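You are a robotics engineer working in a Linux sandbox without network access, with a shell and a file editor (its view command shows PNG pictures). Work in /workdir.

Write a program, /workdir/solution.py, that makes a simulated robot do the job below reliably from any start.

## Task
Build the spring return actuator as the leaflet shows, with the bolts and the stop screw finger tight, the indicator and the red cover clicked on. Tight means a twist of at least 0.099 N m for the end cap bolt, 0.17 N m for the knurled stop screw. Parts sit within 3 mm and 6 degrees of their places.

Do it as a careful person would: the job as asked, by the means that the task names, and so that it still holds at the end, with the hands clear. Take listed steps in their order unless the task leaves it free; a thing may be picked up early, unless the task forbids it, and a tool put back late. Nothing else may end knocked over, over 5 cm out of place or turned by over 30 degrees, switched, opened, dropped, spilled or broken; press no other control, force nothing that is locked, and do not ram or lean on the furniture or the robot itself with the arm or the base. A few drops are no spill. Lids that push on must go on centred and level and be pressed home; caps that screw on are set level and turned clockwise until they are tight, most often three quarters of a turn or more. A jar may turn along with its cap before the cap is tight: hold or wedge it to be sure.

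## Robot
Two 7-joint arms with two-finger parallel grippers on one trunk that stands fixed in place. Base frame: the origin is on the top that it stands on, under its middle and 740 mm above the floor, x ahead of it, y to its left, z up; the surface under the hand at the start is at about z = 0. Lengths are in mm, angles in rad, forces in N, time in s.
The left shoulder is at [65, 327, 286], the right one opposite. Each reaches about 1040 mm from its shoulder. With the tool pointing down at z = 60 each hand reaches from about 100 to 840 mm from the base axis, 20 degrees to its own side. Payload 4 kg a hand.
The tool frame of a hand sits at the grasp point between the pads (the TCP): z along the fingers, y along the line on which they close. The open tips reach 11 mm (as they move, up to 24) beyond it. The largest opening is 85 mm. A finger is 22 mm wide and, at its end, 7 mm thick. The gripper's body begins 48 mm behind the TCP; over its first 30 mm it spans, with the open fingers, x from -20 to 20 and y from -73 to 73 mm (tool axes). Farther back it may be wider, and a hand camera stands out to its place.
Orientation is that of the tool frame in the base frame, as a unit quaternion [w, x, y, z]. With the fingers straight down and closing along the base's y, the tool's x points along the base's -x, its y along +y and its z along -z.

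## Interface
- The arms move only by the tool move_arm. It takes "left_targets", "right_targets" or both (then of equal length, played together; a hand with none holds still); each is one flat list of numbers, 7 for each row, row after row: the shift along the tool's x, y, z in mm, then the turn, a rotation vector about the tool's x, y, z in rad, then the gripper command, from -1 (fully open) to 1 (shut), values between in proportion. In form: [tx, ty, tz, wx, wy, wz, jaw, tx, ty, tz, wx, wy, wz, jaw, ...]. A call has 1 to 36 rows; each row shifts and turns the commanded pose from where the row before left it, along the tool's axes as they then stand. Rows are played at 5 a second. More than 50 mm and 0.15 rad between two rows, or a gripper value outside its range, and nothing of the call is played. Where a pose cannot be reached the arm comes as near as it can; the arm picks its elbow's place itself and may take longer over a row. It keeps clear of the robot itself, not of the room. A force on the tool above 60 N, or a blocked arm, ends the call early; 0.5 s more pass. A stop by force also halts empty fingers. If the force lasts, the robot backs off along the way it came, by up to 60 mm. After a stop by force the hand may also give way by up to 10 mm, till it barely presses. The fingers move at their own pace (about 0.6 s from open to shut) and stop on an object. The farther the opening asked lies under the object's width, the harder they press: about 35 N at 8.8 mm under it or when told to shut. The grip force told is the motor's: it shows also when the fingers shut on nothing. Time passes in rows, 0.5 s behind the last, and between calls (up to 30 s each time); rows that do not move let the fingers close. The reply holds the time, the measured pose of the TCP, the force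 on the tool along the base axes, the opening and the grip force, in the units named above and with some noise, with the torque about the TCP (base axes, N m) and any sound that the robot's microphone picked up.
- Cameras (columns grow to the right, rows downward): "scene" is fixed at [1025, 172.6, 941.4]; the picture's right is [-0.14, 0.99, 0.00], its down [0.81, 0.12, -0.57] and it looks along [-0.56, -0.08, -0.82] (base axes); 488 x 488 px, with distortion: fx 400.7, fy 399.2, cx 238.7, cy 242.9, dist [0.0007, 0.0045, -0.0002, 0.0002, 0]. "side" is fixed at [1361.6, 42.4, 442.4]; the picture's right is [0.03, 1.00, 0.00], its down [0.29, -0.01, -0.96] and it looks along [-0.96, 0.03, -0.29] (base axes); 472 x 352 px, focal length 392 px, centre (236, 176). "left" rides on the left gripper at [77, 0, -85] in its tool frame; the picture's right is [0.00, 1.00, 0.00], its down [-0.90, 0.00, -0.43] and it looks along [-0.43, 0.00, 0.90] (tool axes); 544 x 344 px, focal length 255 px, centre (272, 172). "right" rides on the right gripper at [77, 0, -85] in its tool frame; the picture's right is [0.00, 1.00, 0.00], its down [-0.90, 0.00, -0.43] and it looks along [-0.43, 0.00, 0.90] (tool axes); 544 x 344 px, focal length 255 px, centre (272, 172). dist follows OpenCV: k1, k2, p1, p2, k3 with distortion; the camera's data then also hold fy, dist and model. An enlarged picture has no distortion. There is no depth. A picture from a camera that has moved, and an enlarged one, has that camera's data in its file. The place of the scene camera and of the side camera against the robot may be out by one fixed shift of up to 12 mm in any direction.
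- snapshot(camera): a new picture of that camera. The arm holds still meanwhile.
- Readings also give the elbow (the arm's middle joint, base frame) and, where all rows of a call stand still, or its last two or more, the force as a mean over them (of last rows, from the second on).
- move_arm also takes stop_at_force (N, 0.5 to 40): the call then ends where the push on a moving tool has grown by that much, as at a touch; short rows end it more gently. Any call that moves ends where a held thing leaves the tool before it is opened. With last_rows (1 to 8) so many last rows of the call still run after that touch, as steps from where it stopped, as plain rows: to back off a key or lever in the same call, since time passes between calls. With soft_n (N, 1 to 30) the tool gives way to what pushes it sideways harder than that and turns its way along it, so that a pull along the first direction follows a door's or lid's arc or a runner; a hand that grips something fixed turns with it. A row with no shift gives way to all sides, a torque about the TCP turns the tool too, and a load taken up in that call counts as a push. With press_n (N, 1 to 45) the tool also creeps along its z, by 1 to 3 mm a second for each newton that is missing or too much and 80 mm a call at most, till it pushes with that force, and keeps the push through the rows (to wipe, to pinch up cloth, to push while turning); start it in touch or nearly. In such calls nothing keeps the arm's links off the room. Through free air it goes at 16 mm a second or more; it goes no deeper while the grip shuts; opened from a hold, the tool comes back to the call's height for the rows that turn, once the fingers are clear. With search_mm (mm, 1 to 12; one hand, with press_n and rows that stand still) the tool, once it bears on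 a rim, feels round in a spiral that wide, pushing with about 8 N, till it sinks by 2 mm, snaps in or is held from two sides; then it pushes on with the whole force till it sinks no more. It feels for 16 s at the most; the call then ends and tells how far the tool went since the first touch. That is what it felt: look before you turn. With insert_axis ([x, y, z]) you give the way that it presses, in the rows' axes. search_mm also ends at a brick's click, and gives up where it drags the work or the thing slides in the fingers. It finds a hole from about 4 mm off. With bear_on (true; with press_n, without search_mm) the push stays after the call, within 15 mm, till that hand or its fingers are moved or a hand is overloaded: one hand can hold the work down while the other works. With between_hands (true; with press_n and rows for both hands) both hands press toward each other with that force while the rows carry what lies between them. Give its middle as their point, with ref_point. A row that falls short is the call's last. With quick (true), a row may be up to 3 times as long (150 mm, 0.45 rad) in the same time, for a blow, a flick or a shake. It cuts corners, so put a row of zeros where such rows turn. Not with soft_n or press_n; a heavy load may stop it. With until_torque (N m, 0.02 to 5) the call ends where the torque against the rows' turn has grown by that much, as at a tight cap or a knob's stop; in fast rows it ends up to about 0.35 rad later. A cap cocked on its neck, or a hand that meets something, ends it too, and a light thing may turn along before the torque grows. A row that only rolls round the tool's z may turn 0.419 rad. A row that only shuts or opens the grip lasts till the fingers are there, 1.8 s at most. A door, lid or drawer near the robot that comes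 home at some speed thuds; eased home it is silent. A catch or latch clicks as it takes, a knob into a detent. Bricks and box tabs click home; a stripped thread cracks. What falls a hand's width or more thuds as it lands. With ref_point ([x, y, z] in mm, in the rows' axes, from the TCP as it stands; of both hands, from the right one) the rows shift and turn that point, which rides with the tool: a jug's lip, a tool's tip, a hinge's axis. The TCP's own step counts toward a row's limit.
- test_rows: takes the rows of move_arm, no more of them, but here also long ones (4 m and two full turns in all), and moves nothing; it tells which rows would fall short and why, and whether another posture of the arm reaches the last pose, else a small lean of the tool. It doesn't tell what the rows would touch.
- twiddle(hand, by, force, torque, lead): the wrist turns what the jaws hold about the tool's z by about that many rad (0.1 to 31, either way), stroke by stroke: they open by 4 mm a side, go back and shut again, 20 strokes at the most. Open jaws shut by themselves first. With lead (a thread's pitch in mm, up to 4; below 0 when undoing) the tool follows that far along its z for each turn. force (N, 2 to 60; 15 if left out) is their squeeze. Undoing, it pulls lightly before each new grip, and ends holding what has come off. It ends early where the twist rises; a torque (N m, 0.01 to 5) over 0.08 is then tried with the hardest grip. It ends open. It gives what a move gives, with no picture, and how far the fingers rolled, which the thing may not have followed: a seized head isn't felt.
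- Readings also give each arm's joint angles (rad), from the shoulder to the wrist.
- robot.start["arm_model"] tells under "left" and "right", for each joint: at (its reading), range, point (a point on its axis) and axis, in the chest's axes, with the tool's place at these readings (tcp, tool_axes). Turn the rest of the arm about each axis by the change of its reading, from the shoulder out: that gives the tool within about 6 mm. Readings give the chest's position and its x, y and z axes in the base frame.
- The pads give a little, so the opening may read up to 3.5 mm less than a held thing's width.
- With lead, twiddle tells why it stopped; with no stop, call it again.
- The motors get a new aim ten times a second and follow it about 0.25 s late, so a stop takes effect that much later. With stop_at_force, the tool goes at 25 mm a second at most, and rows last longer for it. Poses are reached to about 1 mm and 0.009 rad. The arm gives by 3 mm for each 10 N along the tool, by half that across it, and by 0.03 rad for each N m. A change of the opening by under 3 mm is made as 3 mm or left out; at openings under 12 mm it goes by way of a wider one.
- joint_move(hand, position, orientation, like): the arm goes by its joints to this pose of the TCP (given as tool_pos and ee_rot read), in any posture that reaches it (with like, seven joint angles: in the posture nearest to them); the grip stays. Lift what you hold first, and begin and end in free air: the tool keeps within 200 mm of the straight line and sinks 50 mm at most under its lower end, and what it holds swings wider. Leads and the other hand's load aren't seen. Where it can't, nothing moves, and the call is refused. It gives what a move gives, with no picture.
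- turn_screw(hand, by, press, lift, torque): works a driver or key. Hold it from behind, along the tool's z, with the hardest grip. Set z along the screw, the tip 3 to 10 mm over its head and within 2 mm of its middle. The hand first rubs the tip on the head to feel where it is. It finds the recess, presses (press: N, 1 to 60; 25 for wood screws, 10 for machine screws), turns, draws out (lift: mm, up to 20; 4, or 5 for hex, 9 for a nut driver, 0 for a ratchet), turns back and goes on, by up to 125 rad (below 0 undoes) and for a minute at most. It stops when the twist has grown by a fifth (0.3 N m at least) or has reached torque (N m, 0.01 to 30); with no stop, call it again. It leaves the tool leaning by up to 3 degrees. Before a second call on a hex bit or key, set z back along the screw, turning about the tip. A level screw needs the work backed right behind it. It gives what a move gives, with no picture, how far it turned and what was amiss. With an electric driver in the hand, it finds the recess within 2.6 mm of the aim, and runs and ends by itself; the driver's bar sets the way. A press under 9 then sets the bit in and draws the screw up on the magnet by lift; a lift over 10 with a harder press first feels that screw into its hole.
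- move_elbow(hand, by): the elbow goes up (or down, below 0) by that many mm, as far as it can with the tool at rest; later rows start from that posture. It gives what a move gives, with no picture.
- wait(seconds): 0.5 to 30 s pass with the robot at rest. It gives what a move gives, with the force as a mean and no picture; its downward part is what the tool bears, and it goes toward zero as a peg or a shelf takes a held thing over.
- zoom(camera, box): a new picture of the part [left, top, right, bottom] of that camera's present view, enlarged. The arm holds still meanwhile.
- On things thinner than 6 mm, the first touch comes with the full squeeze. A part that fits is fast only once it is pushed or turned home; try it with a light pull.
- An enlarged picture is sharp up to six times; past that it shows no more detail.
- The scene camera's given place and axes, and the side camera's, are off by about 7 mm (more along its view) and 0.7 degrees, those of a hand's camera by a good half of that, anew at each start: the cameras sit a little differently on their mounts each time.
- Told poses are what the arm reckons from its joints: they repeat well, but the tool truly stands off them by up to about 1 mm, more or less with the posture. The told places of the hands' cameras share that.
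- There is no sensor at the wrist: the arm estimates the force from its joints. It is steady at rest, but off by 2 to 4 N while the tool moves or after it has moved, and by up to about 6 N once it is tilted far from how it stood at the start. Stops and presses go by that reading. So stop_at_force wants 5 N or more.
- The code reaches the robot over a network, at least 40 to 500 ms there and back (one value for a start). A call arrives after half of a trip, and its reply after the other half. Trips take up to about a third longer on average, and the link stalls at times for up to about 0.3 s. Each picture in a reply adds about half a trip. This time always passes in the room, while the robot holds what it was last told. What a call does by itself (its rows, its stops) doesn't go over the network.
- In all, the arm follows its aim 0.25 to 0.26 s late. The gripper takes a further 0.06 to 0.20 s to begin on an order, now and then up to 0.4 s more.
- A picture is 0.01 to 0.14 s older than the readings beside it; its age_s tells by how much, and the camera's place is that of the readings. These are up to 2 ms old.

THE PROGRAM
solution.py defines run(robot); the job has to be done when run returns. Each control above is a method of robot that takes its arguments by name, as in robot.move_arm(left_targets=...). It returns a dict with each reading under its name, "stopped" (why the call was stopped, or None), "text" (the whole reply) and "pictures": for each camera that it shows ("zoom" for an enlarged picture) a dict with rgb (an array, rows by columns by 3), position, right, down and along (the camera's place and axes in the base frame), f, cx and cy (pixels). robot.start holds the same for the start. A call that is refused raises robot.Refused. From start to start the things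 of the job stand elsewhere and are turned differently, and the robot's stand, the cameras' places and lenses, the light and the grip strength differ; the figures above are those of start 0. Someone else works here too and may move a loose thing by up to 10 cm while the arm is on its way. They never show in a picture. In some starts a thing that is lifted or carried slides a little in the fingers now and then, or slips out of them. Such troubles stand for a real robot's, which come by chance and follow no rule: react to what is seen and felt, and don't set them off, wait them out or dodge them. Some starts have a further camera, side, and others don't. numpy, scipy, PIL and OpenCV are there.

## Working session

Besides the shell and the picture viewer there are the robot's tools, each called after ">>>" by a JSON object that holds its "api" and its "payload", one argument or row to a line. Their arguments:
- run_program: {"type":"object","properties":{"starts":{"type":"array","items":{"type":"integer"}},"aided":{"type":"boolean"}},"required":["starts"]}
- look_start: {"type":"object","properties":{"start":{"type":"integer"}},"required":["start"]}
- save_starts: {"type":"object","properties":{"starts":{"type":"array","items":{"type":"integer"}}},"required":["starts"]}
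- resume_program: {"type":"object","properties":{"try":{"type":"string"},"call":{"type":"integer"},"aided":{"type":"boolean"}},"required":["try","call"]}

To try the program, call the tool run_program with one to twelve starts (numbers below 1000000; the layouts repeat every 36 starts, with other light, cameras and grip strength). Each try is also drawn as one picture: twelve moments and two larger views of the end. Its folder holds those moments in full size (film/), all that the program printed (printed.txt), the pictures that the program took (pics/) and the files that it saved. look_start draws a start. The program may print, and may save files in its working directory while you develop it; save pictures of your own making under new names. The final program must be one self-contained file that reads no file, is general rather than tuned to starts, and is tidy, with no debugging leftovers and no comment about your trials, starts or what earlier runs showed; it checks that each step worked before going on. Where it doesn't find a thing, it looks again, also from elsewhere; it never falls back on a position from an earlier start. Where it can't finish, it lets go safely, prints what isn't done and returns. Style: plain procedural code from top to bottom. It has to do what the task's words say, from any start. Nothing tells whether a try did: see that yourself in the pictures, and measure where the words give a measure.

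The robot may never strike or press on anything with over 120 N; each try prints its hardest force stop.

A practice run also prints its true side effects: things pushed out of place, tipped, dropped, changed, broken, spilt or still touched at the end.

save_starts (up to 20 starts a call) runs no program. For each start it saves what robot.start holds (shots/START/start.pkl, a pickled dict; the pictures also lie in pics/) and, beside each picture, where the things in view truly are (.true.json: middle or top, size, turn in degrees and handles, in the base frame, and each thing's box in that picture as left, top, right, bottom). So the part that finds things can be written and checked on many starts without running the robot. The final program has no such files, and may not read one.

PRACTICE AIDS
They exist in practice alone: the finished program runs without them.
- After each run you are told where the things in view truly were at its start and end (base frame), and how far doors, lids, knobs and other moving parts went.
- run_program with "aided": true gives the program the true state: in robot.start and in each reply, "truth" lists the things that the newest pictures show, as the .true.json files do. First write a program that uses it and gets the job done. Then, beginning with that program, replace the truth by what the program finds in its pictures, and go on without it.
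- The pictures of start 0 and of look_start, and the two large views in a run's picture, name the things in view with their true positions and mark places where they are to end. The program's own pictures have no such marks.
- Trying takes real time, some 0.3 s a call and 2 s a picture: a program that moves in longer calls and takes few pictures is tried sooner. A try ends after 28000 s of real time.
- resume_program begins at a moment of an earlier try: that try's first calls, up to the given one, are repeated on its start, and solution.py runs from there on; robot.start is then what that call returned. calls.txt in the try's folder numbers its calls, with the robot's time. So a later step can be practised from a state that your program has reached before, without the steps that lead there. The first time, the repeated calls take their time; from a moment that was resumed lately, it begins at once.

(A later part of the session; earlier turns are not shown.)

```bash
cd /workdir && ls && wc -l src/*.py
```

```text
14:31 Run 026 = FINAL build A (keep_final_A.py, bak/src_A) unaided 20..29
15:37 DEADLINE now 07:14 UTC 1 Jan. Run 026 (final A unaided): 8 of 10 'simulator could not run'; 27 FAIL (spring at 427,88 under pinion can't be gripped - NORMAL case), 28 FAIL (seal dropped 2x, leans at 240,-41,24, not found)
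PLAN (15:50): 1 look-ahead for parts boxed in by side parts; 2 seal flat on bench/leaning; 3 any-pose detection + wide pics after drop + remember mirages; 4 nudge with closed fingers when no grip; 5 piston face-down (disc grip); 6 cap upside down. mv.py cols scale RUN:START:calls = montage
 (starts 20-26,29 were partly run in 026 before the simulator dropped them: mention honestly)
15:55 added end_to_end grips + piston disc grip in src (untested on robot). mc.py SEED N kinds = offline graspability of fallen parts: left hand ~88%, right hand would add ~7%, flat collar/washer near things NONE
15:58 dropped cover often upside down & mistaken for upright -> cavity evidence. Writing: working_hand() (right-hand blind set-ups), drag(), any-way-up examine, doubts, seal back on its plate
ana.py
bak
cal0.npy
cal0.py
drops.py
ed.py
exp
fake.py
keep_final_A.py
lg.py
lib0.py
mc.py
mk.sh
mkdrop.py
mont.py
mv.py
mz.py
nt.sh
off.py
pics
res.py
runs
shots
sol.py
solution.py
sp.py
src
start0
t1.py
t2.py
t3.py
t4.py
t5.py
t6.py
t7.py
t8.py
t9.py
tab.py
tf.py
tp.py
tq.py
tq10.py
tq11.py
tq2.py
tq3.py
tq4.py
tq5.py
tq6.py
tq7.py
tq8.py
tq9.py
truth.py
v
vw.py
   225 src/10_base.py
   217 src/20_shapes.py
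   224 src/30_vision.py
   221 src/40_motion.py
   279 src/50_find.py
   315 src/55_look.py
   436 src/60_grasp.py
   352 src/70_steps.py
  2269 total
```

```bash
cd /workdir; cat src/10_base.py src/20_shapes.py
```

```text
"""Builds the spring return actuator in the leaflet's order.

The hand's camera finds each part by its colour and fixes its pose by its edges; every part is seen to be in its place
before the next is fetched. Lengths are in mm; a pose is (place, axes as a matrix's columns) in the base frame.
"""
import collections
import functools
import itertools

import cv2
import numpy as np
from scipy import ndimage
from scipy.optimize import least_squares
from scipy.spatial.transform import Rotation

# ---------------------------------------------------------------- geometry

EX, EY, EZ = np.eye(3)
S = {}  # what the program knows: newest readings, calibration, places of things


class Trouble(Exception):
    """A step that could not be done."""


class DeadEnd(Trouble):
    """A trouble that another try would not mend."""


def vec(*values):
    return np.array(values, float)


def unit(v):
    return np.asarray(v, float) / np.linalg.norm(v)


def turn(rotvec):
    return cv2.Rodrigues(np.asarray(rotvec, float))[0]


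def rotvec(R):
    return Rotation.from_matrix(R).as_rotvec()


def about(axis, degrees):
    return turn(axis * np.radians(degrees))


def heading(degrees):
    return about(EZ, degrees) @ EX


def azimuth(v):
    return np.degrees(np.arctan2(v[1], v[0]))


def angle_between(a, b):
    return np.degrees(np.arccos(np.clip(unit(a) @ unit(b), -1, 1)))


def wrap(angle, period=360.0):
    return (angle + period / 2) % period - period / 2


def frame(z, x):
    """Axes with the given z, and x as near the given one as can be."""
    z = unit(z)
    x = unit(x - z * (x @ z))
    return np.column_stack([x, np.cross(z, x), z])


def compose(a, b):
    return a[0] + a[1] @ b[0], a[1] @ b[1]


def inverse(a):
    return -a[1].T @ a[0], a[1].T


def moved(pose, shift):
    return pose[0] + shift, pose[1]


def best_of(scored):
    """Of entries that begin with a score, the one with the highest."""
    return max(scored, key=lambda entry: entry[0])


def tool_down(az, lean=0.0):
    """Fingers down, the camera's side towards az; a lean points the fingers away from that side."""
    return frame(-EZ, heading(az)) @ about(EY, -lean)


# ---------------------------------------------------------------- the arms

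HAND, HELPER = "left", "right"  # one hand looks and fits; the other pushes and grips where that one can't
SHOULDER = {"left": vec(60, 330, 285.6), "right": vec(60, -330, 285.6)}
JOINT_SIGNS = {"left": vec(-1, 1, 1, 1, 1, 1, 1), "right": vec(1, 1, -1, 1, -1, 1, -1)}
JOINT_LIMITS = vec(3.054, 2.199, 3.054, 2.53, 3.054, 2.042, 3.054)
UPPER_ARM, FOREARM, HAND_LENGTH = 420.8, 314.4, 309.5
CAMERA_PLACE, CAMERA_AXIS = vec(77, 0, -84), unit([-0.431, 0, 0.902])
EIGHTHS = np.linspace(0, 1, 9)[:, None]


def arm_points(hand, joints):
    """Elbow, wrist and tool pose at these joint angles."""
    R, reached = np.eye(3), [SHOULDER[hand]]
    for k, angle in enumerate(JOINT_SIGNS[hand] * joints):
        R = R @ turn((EY if k % 2 else EZ) * angle)
        if k % 2:
            reached.append(reached[-1] + R[:, 2] * (UPPER_ARM, FOREARM, HAND_LENGTH)[k // 2])
    return reached[1], reached[2], (reached[3], R @ about(EZ, 180))


def each_posture(hand, pose):
    """The elbow-up postures that reach a pose, each as (cost, joint angles)."""
    span = pose[0] - pose[1][:, 2] * HAND_LENGTH - SHOULDER[hand]
    d = np.linalg.norm(span)
    if not 270 < d < UPPER_ARM + FOREARM - 8:
        return
    along = (UPPER_ARM ** 2 - FOREARM ** 2 + d * d) / (2 * d)
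    out = np.sqrt(UPPER_ARM ** 2 - along ** 2)
    up = frame(span, EZ)[:, 0]
    for swivel in (0, -15, 15, -30, 30, -45, 45, -60, 60):
        upper = span / d * along + about(span / d, swivel) @ up * out
        lean = np.arccos(upper[2] / UPPER_ARM)
        first = np.arctan2(upper[1], upper[0])
        if upper[:2] @ span[:2] < 0:
            first, lean = wrap(first + np.pi, 2 * np.pi), -lean
        links = SHOULDER[hand] + np.concatenate([EIGHTHS * upper, upper + EIGHTHS * (span - upper)])
        to_trunk = np.hypot(links[:, 0], links[:, 1]).min()
        if to_trunk < 95 or ((links[:, 0] < 0) & (np.abs(links[:, 1]) < 100)).any():
            continue
        R = turn(EZ * first) @ turn(EY * lean)
        fore = R.T @ (span - upper)
        third, fourth = np.arctan2(fore[1], fore[0]), np.arccos(fore[2] / FOREARM)
        W = (R @ turn(EZ * third) @ turn(EY * fourth)).T @ pose[1] @ about(EZ, 180)
        joints = JOINT_SIGNS[hand] * vec(first, lean, third, fourth, np.arctan2(W[1, 2], W[0, 2]),
                                         np.arccos(np.clip(W[2, 2], -1, 1)), np.arctan2(W[2, 1], -W[2, 0]))
        room = JOINT_LIMITS - np.abs(joints)
        if room.min() > 0.06:
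            cost = (swivel / 40) ** 2 + np.sum(np.maximum(0, 0.4 - room) ** 2) * 20 + max(0, 135 - to_trunk) / 12
            cost += 8 * max(0, 0.45 - joints[5]) + 8 * max(0, 0.55 - fourth)
            yield cost + 0.3 * joints[4] ** 2 + 0.12 * joints[6] ** 2, joints


def postures(hand, pose):
    return sorted(each_posture(hand, pose), key=lambda entry: entry[0])


def reachable(hand, pose):
    return any(each_posture(hand, pose))


def call(name, **arguments):
    reply = getattr(S["robot"], name)(**arguments)
    S["now"].update({key: value for key, value in reply.items() if key != "pictures"})
    S["heard"] += " ".join(row for row in reply["text"].splitlines() if row.startswith("heard"))
    return reply


def tool(hand):
    w, x, y, z = S["now"][hand + "_ee_rot"]
    return vec(*S["now"][hand + "_tool_pos"]), Rotation.from_quat([x, y, z, w]).as_matrix()


def opening(hand):
    return S["now"][hand + "_width"]


def force(hand):
    return vec(*S["now"][hand + "_ft_force"])


def joint_angles(hand):
    return vec(*S["now"][hand + "_joint angles"])


def tip_reach(width):
    """How far the finger tips stand beyond the TCP at an opening."""
    return np.sqrt(57.5 ** 2 - (width / 2 - 5.5) ** 2) - 33.0


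def rows_between(start, end, step=45.0, twist=0.14):
    spin = rotvec(start[1].T @ end[1])
    n = int(max(1, np.ceil(np.linalg.norm(end[0] - start[0]) / step), np.ceil(np.linalg.norm(spin) / twist)))
    return [[*((start[1] @ turn(spin * k / n)).T @ (end[0] - start[0]) / n), *(spin / n)] for k in range(n)]


def play(hand, rows, **options):
    """Plays rows, and keeps track of the commanded pose."""
    for first in range(0, len(rows), 36):
        some = rows[first:first + 36]
        flat = [float(value) for row in some for value in (*row, S["jaw"][hand])]
        reply = call("move_arm", **{hand + "_targets": flat}, **options)
        for row in some:
            S["aim"][hand] = compose(S["aim"][hand], (vec(*row[:3]), turn(row[3:])))
        if reply["stopped"] or "press_n" in options or "soft_n" in options:
            S["aim"][hand] = tool(hand)
        if reply["stopped"]:
            break
    return reply


def line(hand, *poses, step=45.0, **options):
    """Moves the tool in straight lines through the poses."""
    rows, here = [], S["aim"][hand]
    for pose in poses:
        rows += rows_between(here, pose, step)
        here = pose
    return play(hand, rows, **options)


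def set_jaws(hand, width):
    """Drives the fingers to an opening; at 0 they grip with their whole force."""
    S["jaw"][hand] = float(np.clip(1 - 2 * width / 85, -1, 1))
    return play(hand, [[0] * 6])


def by_joints(hand, pose, joints):
    x, y, z, w = Rotation.from_matrix(pose[1]).as_quat().tolist()
    reply = call("joint_move", hand=hand, position=pose[0].tolist(), orientation=[w, x, y, z], like=joints.tolist())
    S["aim"][hand] = tool(hand) if reply["stopped"] else pose
    return reply

# ---------------------------------------------------------------- shapes

def shape(steps=(), holes=(), boxes=(), rings=(), lines=(), solids=(), tube=None, core=(), halo=(), bevel=1.2,
          spacing=1.5):
    """A thing's solids and edges, in its own frame.

    Steps are cylinders (z0, z1, r) on the z axis, holes (x, y, z, r, +1 or -1 as they open up or down), boxes
    (low corner, high corner, corner radius), rings (z, r), and a tube is (r, thickness). Solids are further boxes
    that show no edges. Core points lie inside the thing's coloured bulk, halo points where its colour has ended.
    """
    circles, lines = [(0, 0, z, r) for z, r in rings], list(lines)
    for z0, z1, r in steps:
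        for z, inward in ((z0, 1), (z1, -1)):
            wider = max((other[2] for other in steps if z in other[:2] and other[2] != r), default=0)
            if wider > r + 1:
                circles.append((0, 0, z, r))
            else:
                circles += [(0, 0, z + inward * bevel, r), (0, 0, z, r - bevel)]
    for x, y, z, r, facing in holes:
        circles += [(x, y, z, r + bevel * 0.85), (x, y, z - facing * bevel * 0.85, r)]
    for (x0, y0, z0), (x1, y1, z1), corner in boxes:
        for z in (z0, z1) if z1 - z0 > 12 else (z1,):
            lines += [((x0 + corner, y, z), (x1 - corner, y, z)) for y in (y0, y1)]
            lines += [((x, y0 + corner, z), (x, y1 - corner, z)) for x in (x0, x1)]
        if corner == 0:
            lines += [((x, y, z0), (x, y, z1)) for x in (x0, x1) for y in (y0, y1)]
    points, tangents = [np.zeros((0, 3))], [np.zeros((0, 3))]
    for x, y, z, r in circles:
        a = np.linspace(0, 2 * np.pi, max(20, int(2 * np.pi * r / spacing)), endpoint=False)
        points.append(np.column_stack([x + r * np.cos(a), y + r * np.sin(a), np.full_like(a, z)]))
        tangents.append(np.column_stack([-np.sin(a), np.cos(a), 0 * a]))
    for a, b in lines:
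        a, b = vec(*a), vec(*b)
        n = max(2, int(np.linalg.norm(b - a) / spacing))
        points.append(a + np.outer((np.arange(n) + 0.5) / n, b - a))
        tangents.append(np.tile(unit(b - a), (n, 1)))
    form = {"points": np.concatenate(points), "tangents": np.concatenate(tangents), "steps": list(steps),
            "holes": list(holes), "boxes": [(vec(*box[0]), vec(*box[1])) for box in (*boxes, *solids)],
            "tube": tube, "core": vec(*core), "halo": vec(*halo).reshape(-1, 3), "bevel": bevel, "spacing": spacing}
    form["skin"] = np.concatenate([form["points"], circle(tube[0], 90) if tube else np.zeros((0, 3))])
    form["hulls"] = [np.concatenate([circle(r, 16, z0), circle(r, 16, z1)]) for z0, z1, r in steps]
    form["hulls"] += [np.array(list(itertools.product(*zip(lo, hi)))) for lo, hi in form["boxes"]]
    form["corners"] = np.concatenate(form["hulls"] or [form["skin"] - tube[1] / 2 * EZ])
    form["size"] = np.linalg.norm(form["corners"], axis=1).max() + 3
    form["middle"] = (form["corners"].min(0) + form["corners"].max(0)) / 2
    form["radius"] = np.linalg.norm(form["corners"] - form["middle"], axis=1).max()
    return form


def circle(r, n, z=0.0, first=0.0):
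    return np.array([r * heading(first + 360 * k / n) + z * EZ for k in range(n)])


def box_distance(over):
    """Distance from a box, given by how much a point overshoots it along each axis."""
    return np.linalg.norm(np.maximum(over, 0), axis=-1) + np.minimum(over.max(-1), 0)


def distance(form, pose, X):
    """How far points lie from the solids of a thing (below 0 inside them)."""
    P = (X - pose[0]) @ pose[1]
    out = np.hypot(P[..., 0], P[..., 1])
    gaps = [box_distance(np.stack([out - r, np.abs(P[..., 2] - (z0 + z1) / 2) - (z1 - z0) / 2], -1))
            for z0, z1, r in form["steps"]]
    gaps += [box_distance(np.abs(P - (lo + hi) / 2) - (hi - lo) / 2) for lo, hi in form["boxes"]]
    if form["tube"]:
        gaps.append(np.hypot(out - form["tube"][0], P[..., 2]) - form["tube"][1] / 2)
    return np.min(gaps, axis=0)


def hidden(form, pose, X, eye):
    """Which of the points X the solids of a thing hide from the eye."""
    slack = 0.2 + 0.5 * form["bevel"]
    P = (X - pose[0]) @ pose[1]
    D = (eye - pose[0]) @ pose[1] - P
    D[np.abs(D) < 1e-9] = 1e-9
    hit = np.zeros(len(X), bool)
    a, b, c = (D[:, :2] ** 2).sum(1), (P[:, :2] * D[:, :2]).sum(1), (P[:, :2] ** 2).sum(1)
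    for z0, z1, r in form["steps"]:
        low, high = (z0 + 0.1 - P[:, 2]) / D[:, 2], (z1 - 0.1 - P[:, 2]) / D[:, 2]
        square = b * b - a * (c - (r - 0.1) ** 2)
        root = np.sqrt(np.maximum(square, 0))
        enter = np.maximum((-b - root) / a, np.minimum(low, high))
        leave = np.minimum((-b + root) / a, np.maximum(low, high))
        hit |= (square > 0) & ((np.minimum(leave, 1) - np.maximum(enter, 0)) * np.sqrt(a + D[:, 2] ** 2) > 2 * slack)
    for lo, hi in form["boxes"]:
        low, high = (lo + 0.1 - P) / D, (hi - 0.1 - P) / D
        enter, leave = np.minimum(low, high).max(1), np.maximum(low, high).min(1)
        hit |= (np.minimum(leave, 1) - np.maximum(enter, 0)) * np.linalg.norm(D, axis=1) > 2 * slack
    return hit


def covered(X, eye, solids):
    """The share of the points X that some solids, each a (form, pose), hide from the eye."""
    return np.mean(np.any([hidden(form, pose, X, eye) for form, pose in solids], axis=0))


def slab(length, width, height, corner=5):
    return (-length / 2, -width / 2, 0), (length / 2, width / 2, height), corner


def holder(length, width, height, walls=(), rails=()):
    """A dark plate that parts are laid out on."""
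    rim = np.array([(x, y, 0) for x in (-1, -0.5, 0, 0.5, 1) for y in (-1, 0, 1) if 1 in (abs(x), abs(y))])
    inner, outer = (rim * (length / 2 + more, width / 2 + more, 0) + height * EZ for more in (-5, 6))
    return shape(boxes=[slab(length, width, height, 4), *walls], solids=rails, core=[*inner, height * EZ],
                 halo=outer, bevel=0.3, spacing=4.0)


def shaft(*heights):
    return [(0, 0, z) for z in heights]


# Each part's z points back out of the assembly. The body's x points at the upper rack, its -y out of the side hole.
BOLT_PLACES = circle(36 * np.sqrt(2), 4, first=45)
POCKETS = circle(25, 6)
HEXAGON = circle(7.5, 6, first=30)
BODY_TOP, CAP_TOP, SHAFT_HEIGHT = 150.0, 190.0, 100.0
# The light side faces of the open fingers' pads, in the tool frame.
PAD_FACES = vec(*[[(11.4, side * y, z) for y, z in ((43.7, -26.9), (48.9, -26.9), (48.9, 7.4), (43.7, 7.4))]
                  for side in (-1, 1)])
FORMS = {
    "body": shape(boxes=[((-48, -48, 138), (48, 48, 150), 12)], solids=[((-48, -48, 0), (48, 48, 150))],
                  rings=[(154.8, 37.5), (155.1, 39.8)], holes=[(x, y, 150, 4.05, 1) for x, y, _ in BOLT_PLACES],
                  core=[*circle(44, 8, 150), *circle(47, 4, 150, 22), *circle(47, 4, 150, 68), *circle(58, 4, 150, 45)],
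                  halo=[*circle(20, 8, 150), *circle(56, 4, 150)], bevel=0.05),
    "foot": shape(solids=[((-82, -67, 0), (82, 67, 10)), ((-72, -11, 0), (72, 11, 50))]
                  + [((x - 8, y - 8, 0), (x + 8, y + 8, 18)) for x in (-72, 72) for y in (-55, 55)]),
    "unseen": shape(solids=[((-200, -600, 0), (1000, 900, 270))]),
    "litter": shape(solids=[((-200, -600, 0), (1000, 900, 45))]),
    "leaflet": shape(boxes=[((-210, -150, -4), (210, 150, 0), 0)], solids=[((-218, -150, -200), (218, 150, -4))],
                     spacing=6.0, bevel=0.3,
                     core=[(x, y, 0) for x in range(-200, 201, 80) for y in (-140, -50, 50, 140)],
                     halo=[(x, -165, 0) for x in range(-200, 201, 80)]
                     + [(x, y, 0) for x in (-225, 225) for y in (-120, -40, 40, 120)]),
    "tray": holder(224, 140, 6),
    "rack": holder(224, 40, 21),
    "spring plate": holder(132, 90, 10),
    "seal plate": holder(104, 104, 4, rails=[((x - 3, -48, 0), (x + 3, 48, 15)) for x in (-20, 20)]
                         + [((-48, y - 3, 0), (48, y + 3, 15)) for y in (-20, 20)]),
    "piston holder": holder(84, 92, 6, [((-30, y - 6, 0), (30, y + 6, 60), 0) for y in (-24, 24)]),
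    "washer stand": holder(44, 44, 4, [((-4, -17, 0), (4, 17, 14), 0)]),
    "pads": shape(lines=[(face[k - 1], face[k]) for face in PAD_FACES for k in range(4)],
                  solids=[((0, 0, -60), (1, 1, -59))], spacing=0.7),
    "side hole": shape(solids=[((-1, -1, -9), (1, 1, -8))], holes=[(0, 0, 0, 13.3, 1)], bevel=1.0),
    "pinion": shape([(-61, -31, 8.8), (-31, -1, 13), (-1, 18, 12.85), (18, 51, 8.8), (51, 61, 5.7)],
                    core=shaft(-55, -45, -35, 5, 12, 25, 35, 45)),
    "bush": shape([(-11, 0.5, 12.9), (0.5, 11, 16.7)], [(0, 0, 11, 9.1, 1), (0, 0, -11, 9.1, -1)],
                  core=[*circle(13, 6, 6), *circle(11, 6, -5)]),
    "collar": shape([(-4, 4, 14.7)], [(0, 0, 4, 9.1, 1), (0, 0, -4, 9.1, -1)], core=circle(12, 10)),
    "indicator": shape([(-8, 8, 18.7)], [(0, 0, -8, 6, -1)], core=circle(14, 10),
                       lines=[((-17, y, 8.2), (17, y, 8.2)) for y in (-2.75, 2.75)]),
    "piston": shape([(-16, 0, 37.1), (0, 16, 8)], [(x, y, 0, 8.5, 1) for x, y, _ in POCKETS],
                    [((16.6, -12.7, -66), (27, 12.7, -16), 0)], [(-8, 37.1), (-12, 37.1)], bevel=1.0, spacing=2.0,
                    core=[*circle(30, 6, -2, 30), *circle(14, 3, -2), (0, 0, 12), (22, 0, -35), (22, 0, -55)]),
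    "piston rack": shape(boxes=[((16.6, -12.7, -66), (27, 12.7, -16), 0)], bevel=0.5),
    "piston disc": shape([(-16, 0, 37.1)]),
    "spring": shape([(-19, 19, 7.8)], rings=[(-15.5, 7.8), (15.5, 7.8)], bevel=0.8,
                    core=[*shaft(-14, -9, -4, 1, 6), *circle(6, 4, -13)]),
    "seal": shape(tube=(42.6, 4.6), core=circle(42.6, 24), spacing=2.5),
    "end cap": shape([(36, 52, 14.8)], [(0, 0, 52, 11.2, 1), (0, 0, 50.5, 4.8, 1)]
                     + [(x, y, 36, 4.2, 1) for x, y, _ in BOLT_PLACES], [slab(96, 96, 36, 12)],
                     core=[*circle(25, 4, 34), *circle(43, 4, 34), *circle(48, 4, 34, 28), *circle(48, 4, 34, 62)],
                     spacing=2.0),
    "bolt": shape([(-50, 0, 3.6)], solids=[((-6.4, -3.7, 0), (6.4, 3.7, 10)), ((-3, -5.6, 0), (3, 5.6, 10))],
                  lines=[(a + z * EZ, b + z * EZ) for a, b in zip(HEXAGON, np.roll(HEXAGON, 1, 0)) for z in (0, 10)]
                  + [(a, a + 10 * EZ) for a in HEXAGON], core=[*circle(3, 4, 8), (0, 0, 3)], bevel=0.5, spacing=1.2),
    "washer": shape([(-1.5, 1.5, 10.8)], [(0, 0, 1.5, 5.4, 1), (0, 0, -1.5, 5.4, -1)], core=circle(8, 10), bevel=0.3),
    "stop screw": shape([(-29, 0, 4.7), (0, 12.6, 10.8)], core=[*shaft(-24, -16, -8), *circle(6, 5, 6)], bevel=0.8),
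    "cover": shape([(0, 13.7, 14)], [(0, 0, 0, 11.2, -1)], rings=[(15.1, 12.5)], core=[*circle(8, 6, 9), (0, 0, 9)],
                   bevel=0.3),
}
BAR_MARKS = vec(*[(x, y, 8) for x in (-15, -12, -9, 9, 12, 15) for y in (-1.2, 0, 1.2)])

# Colours as (red over green, blue over green, tolerance, least and most brightness): logarithms, with the bench's
# own colour taken as BENCH_COLOUR.
BENCH_COLOUR = vec(150, 120, 90)
COLOURS = {"dark": (0.05, -0.04, 0.14, -9, 0.05), "metal": (0.05, -0.06, 0.14, -0.05, 9),
           "white": (0.05, -0.1, 0.16, 0.3, 9), "brass": (0.24, -0.76, 0.2, -9, 9),
           "yellow": (0.08, -0.93, 0.3, 0.15, 9), "copper": (0.48, -0.4, 0.13, -9, 9),
           "orange": (0.66, -0.26, 0.2, -9, 9), "red": (0.95, -0.07, 0.3, -9, 9),
           "blue": (-0.6, 0.36, 0.25, -0.15, 9)}


def tilted(tilt, spin=0.0):
    """The upward direction, in a thing's own frame, when its axis leans by so much."""
    return about(EZ, spin) @ about(EY, tilt) @ EZ


# For each kind: how many there are, its colour, and the turn about its axis after which it looks the same.
# Then the ways it can rest: which way is up, and how high its lowest point may be.
LOW = (0, 6)
KINDS = {
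    "body": (1, "metal", 90, [(EZ, (0,))]),
    "leaflet": (1, "white", 360, [(tilted(58, 90), (-104,))]),
    "end cap": (1, "blue", 90, [(EZ, (0, 12)), (EX, (0,))]),
    "piston": (1, "metal", 360, [(tilted(45), LOW), (tilted(66, 90), (0,)), (tilted(66, -90), (0,)), (EZ, (7,)),
                                 (tilted(79, 180), (0,))]),
    "tray": (1, "dark", 180, [(EZ, (0,))]),
    "rack": (1, "dark", 180, [(EZ, (0,))]),
    "spring plate": (1, "dark", 180, [(EZ, (0,))]),
    "seal plate": (1, "dark", 90, [(EZ, (0,))]),
    "piston holder": (1, "dark", 180, [(EZ, (0,))]),
    "washer stand": (1, "dark", 180, [(EZ, (0,))]),
    "pinion": (1, "metal", 0, [(EX, LOW)]),
    "indicator": (1, "yellow", 180, [(EY, LOW), (EZ, LOW), (-EZ, LOW)]),
    "bush": (1, "white", 0, [(EX, LOW), (EZ, LOW), (-EZ, LOW)]),
    "collar": (1, "brass", 0, [(EX, LOW), (EZ, LOW)]),
    "seal": (1, "orange", 0, [(EZ, (15, 6, 0))]),
    "cover": (1, "red", 0, [(EZ, LOW), (-EZ, LOW), (EX, LOW)]),
    "spring": (6, "red", 0, [(EZ, LOW), (EX, LOW)]),
    "washer": (1, "copper", 0, [(EZ, (14, 6, 0))]),
    "bolt": (4, "metal", 60, [(EZ, (4,)), (tilted(87), LOW)]),
    "stop screw": (1, "metal", 0, [(EX, LOW), (tilted(77), (0,)), (-EZ, LOW)]),
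}
TWO_WAY = ("collar", "spring", "washer", "seal")  # the same from both ends
```

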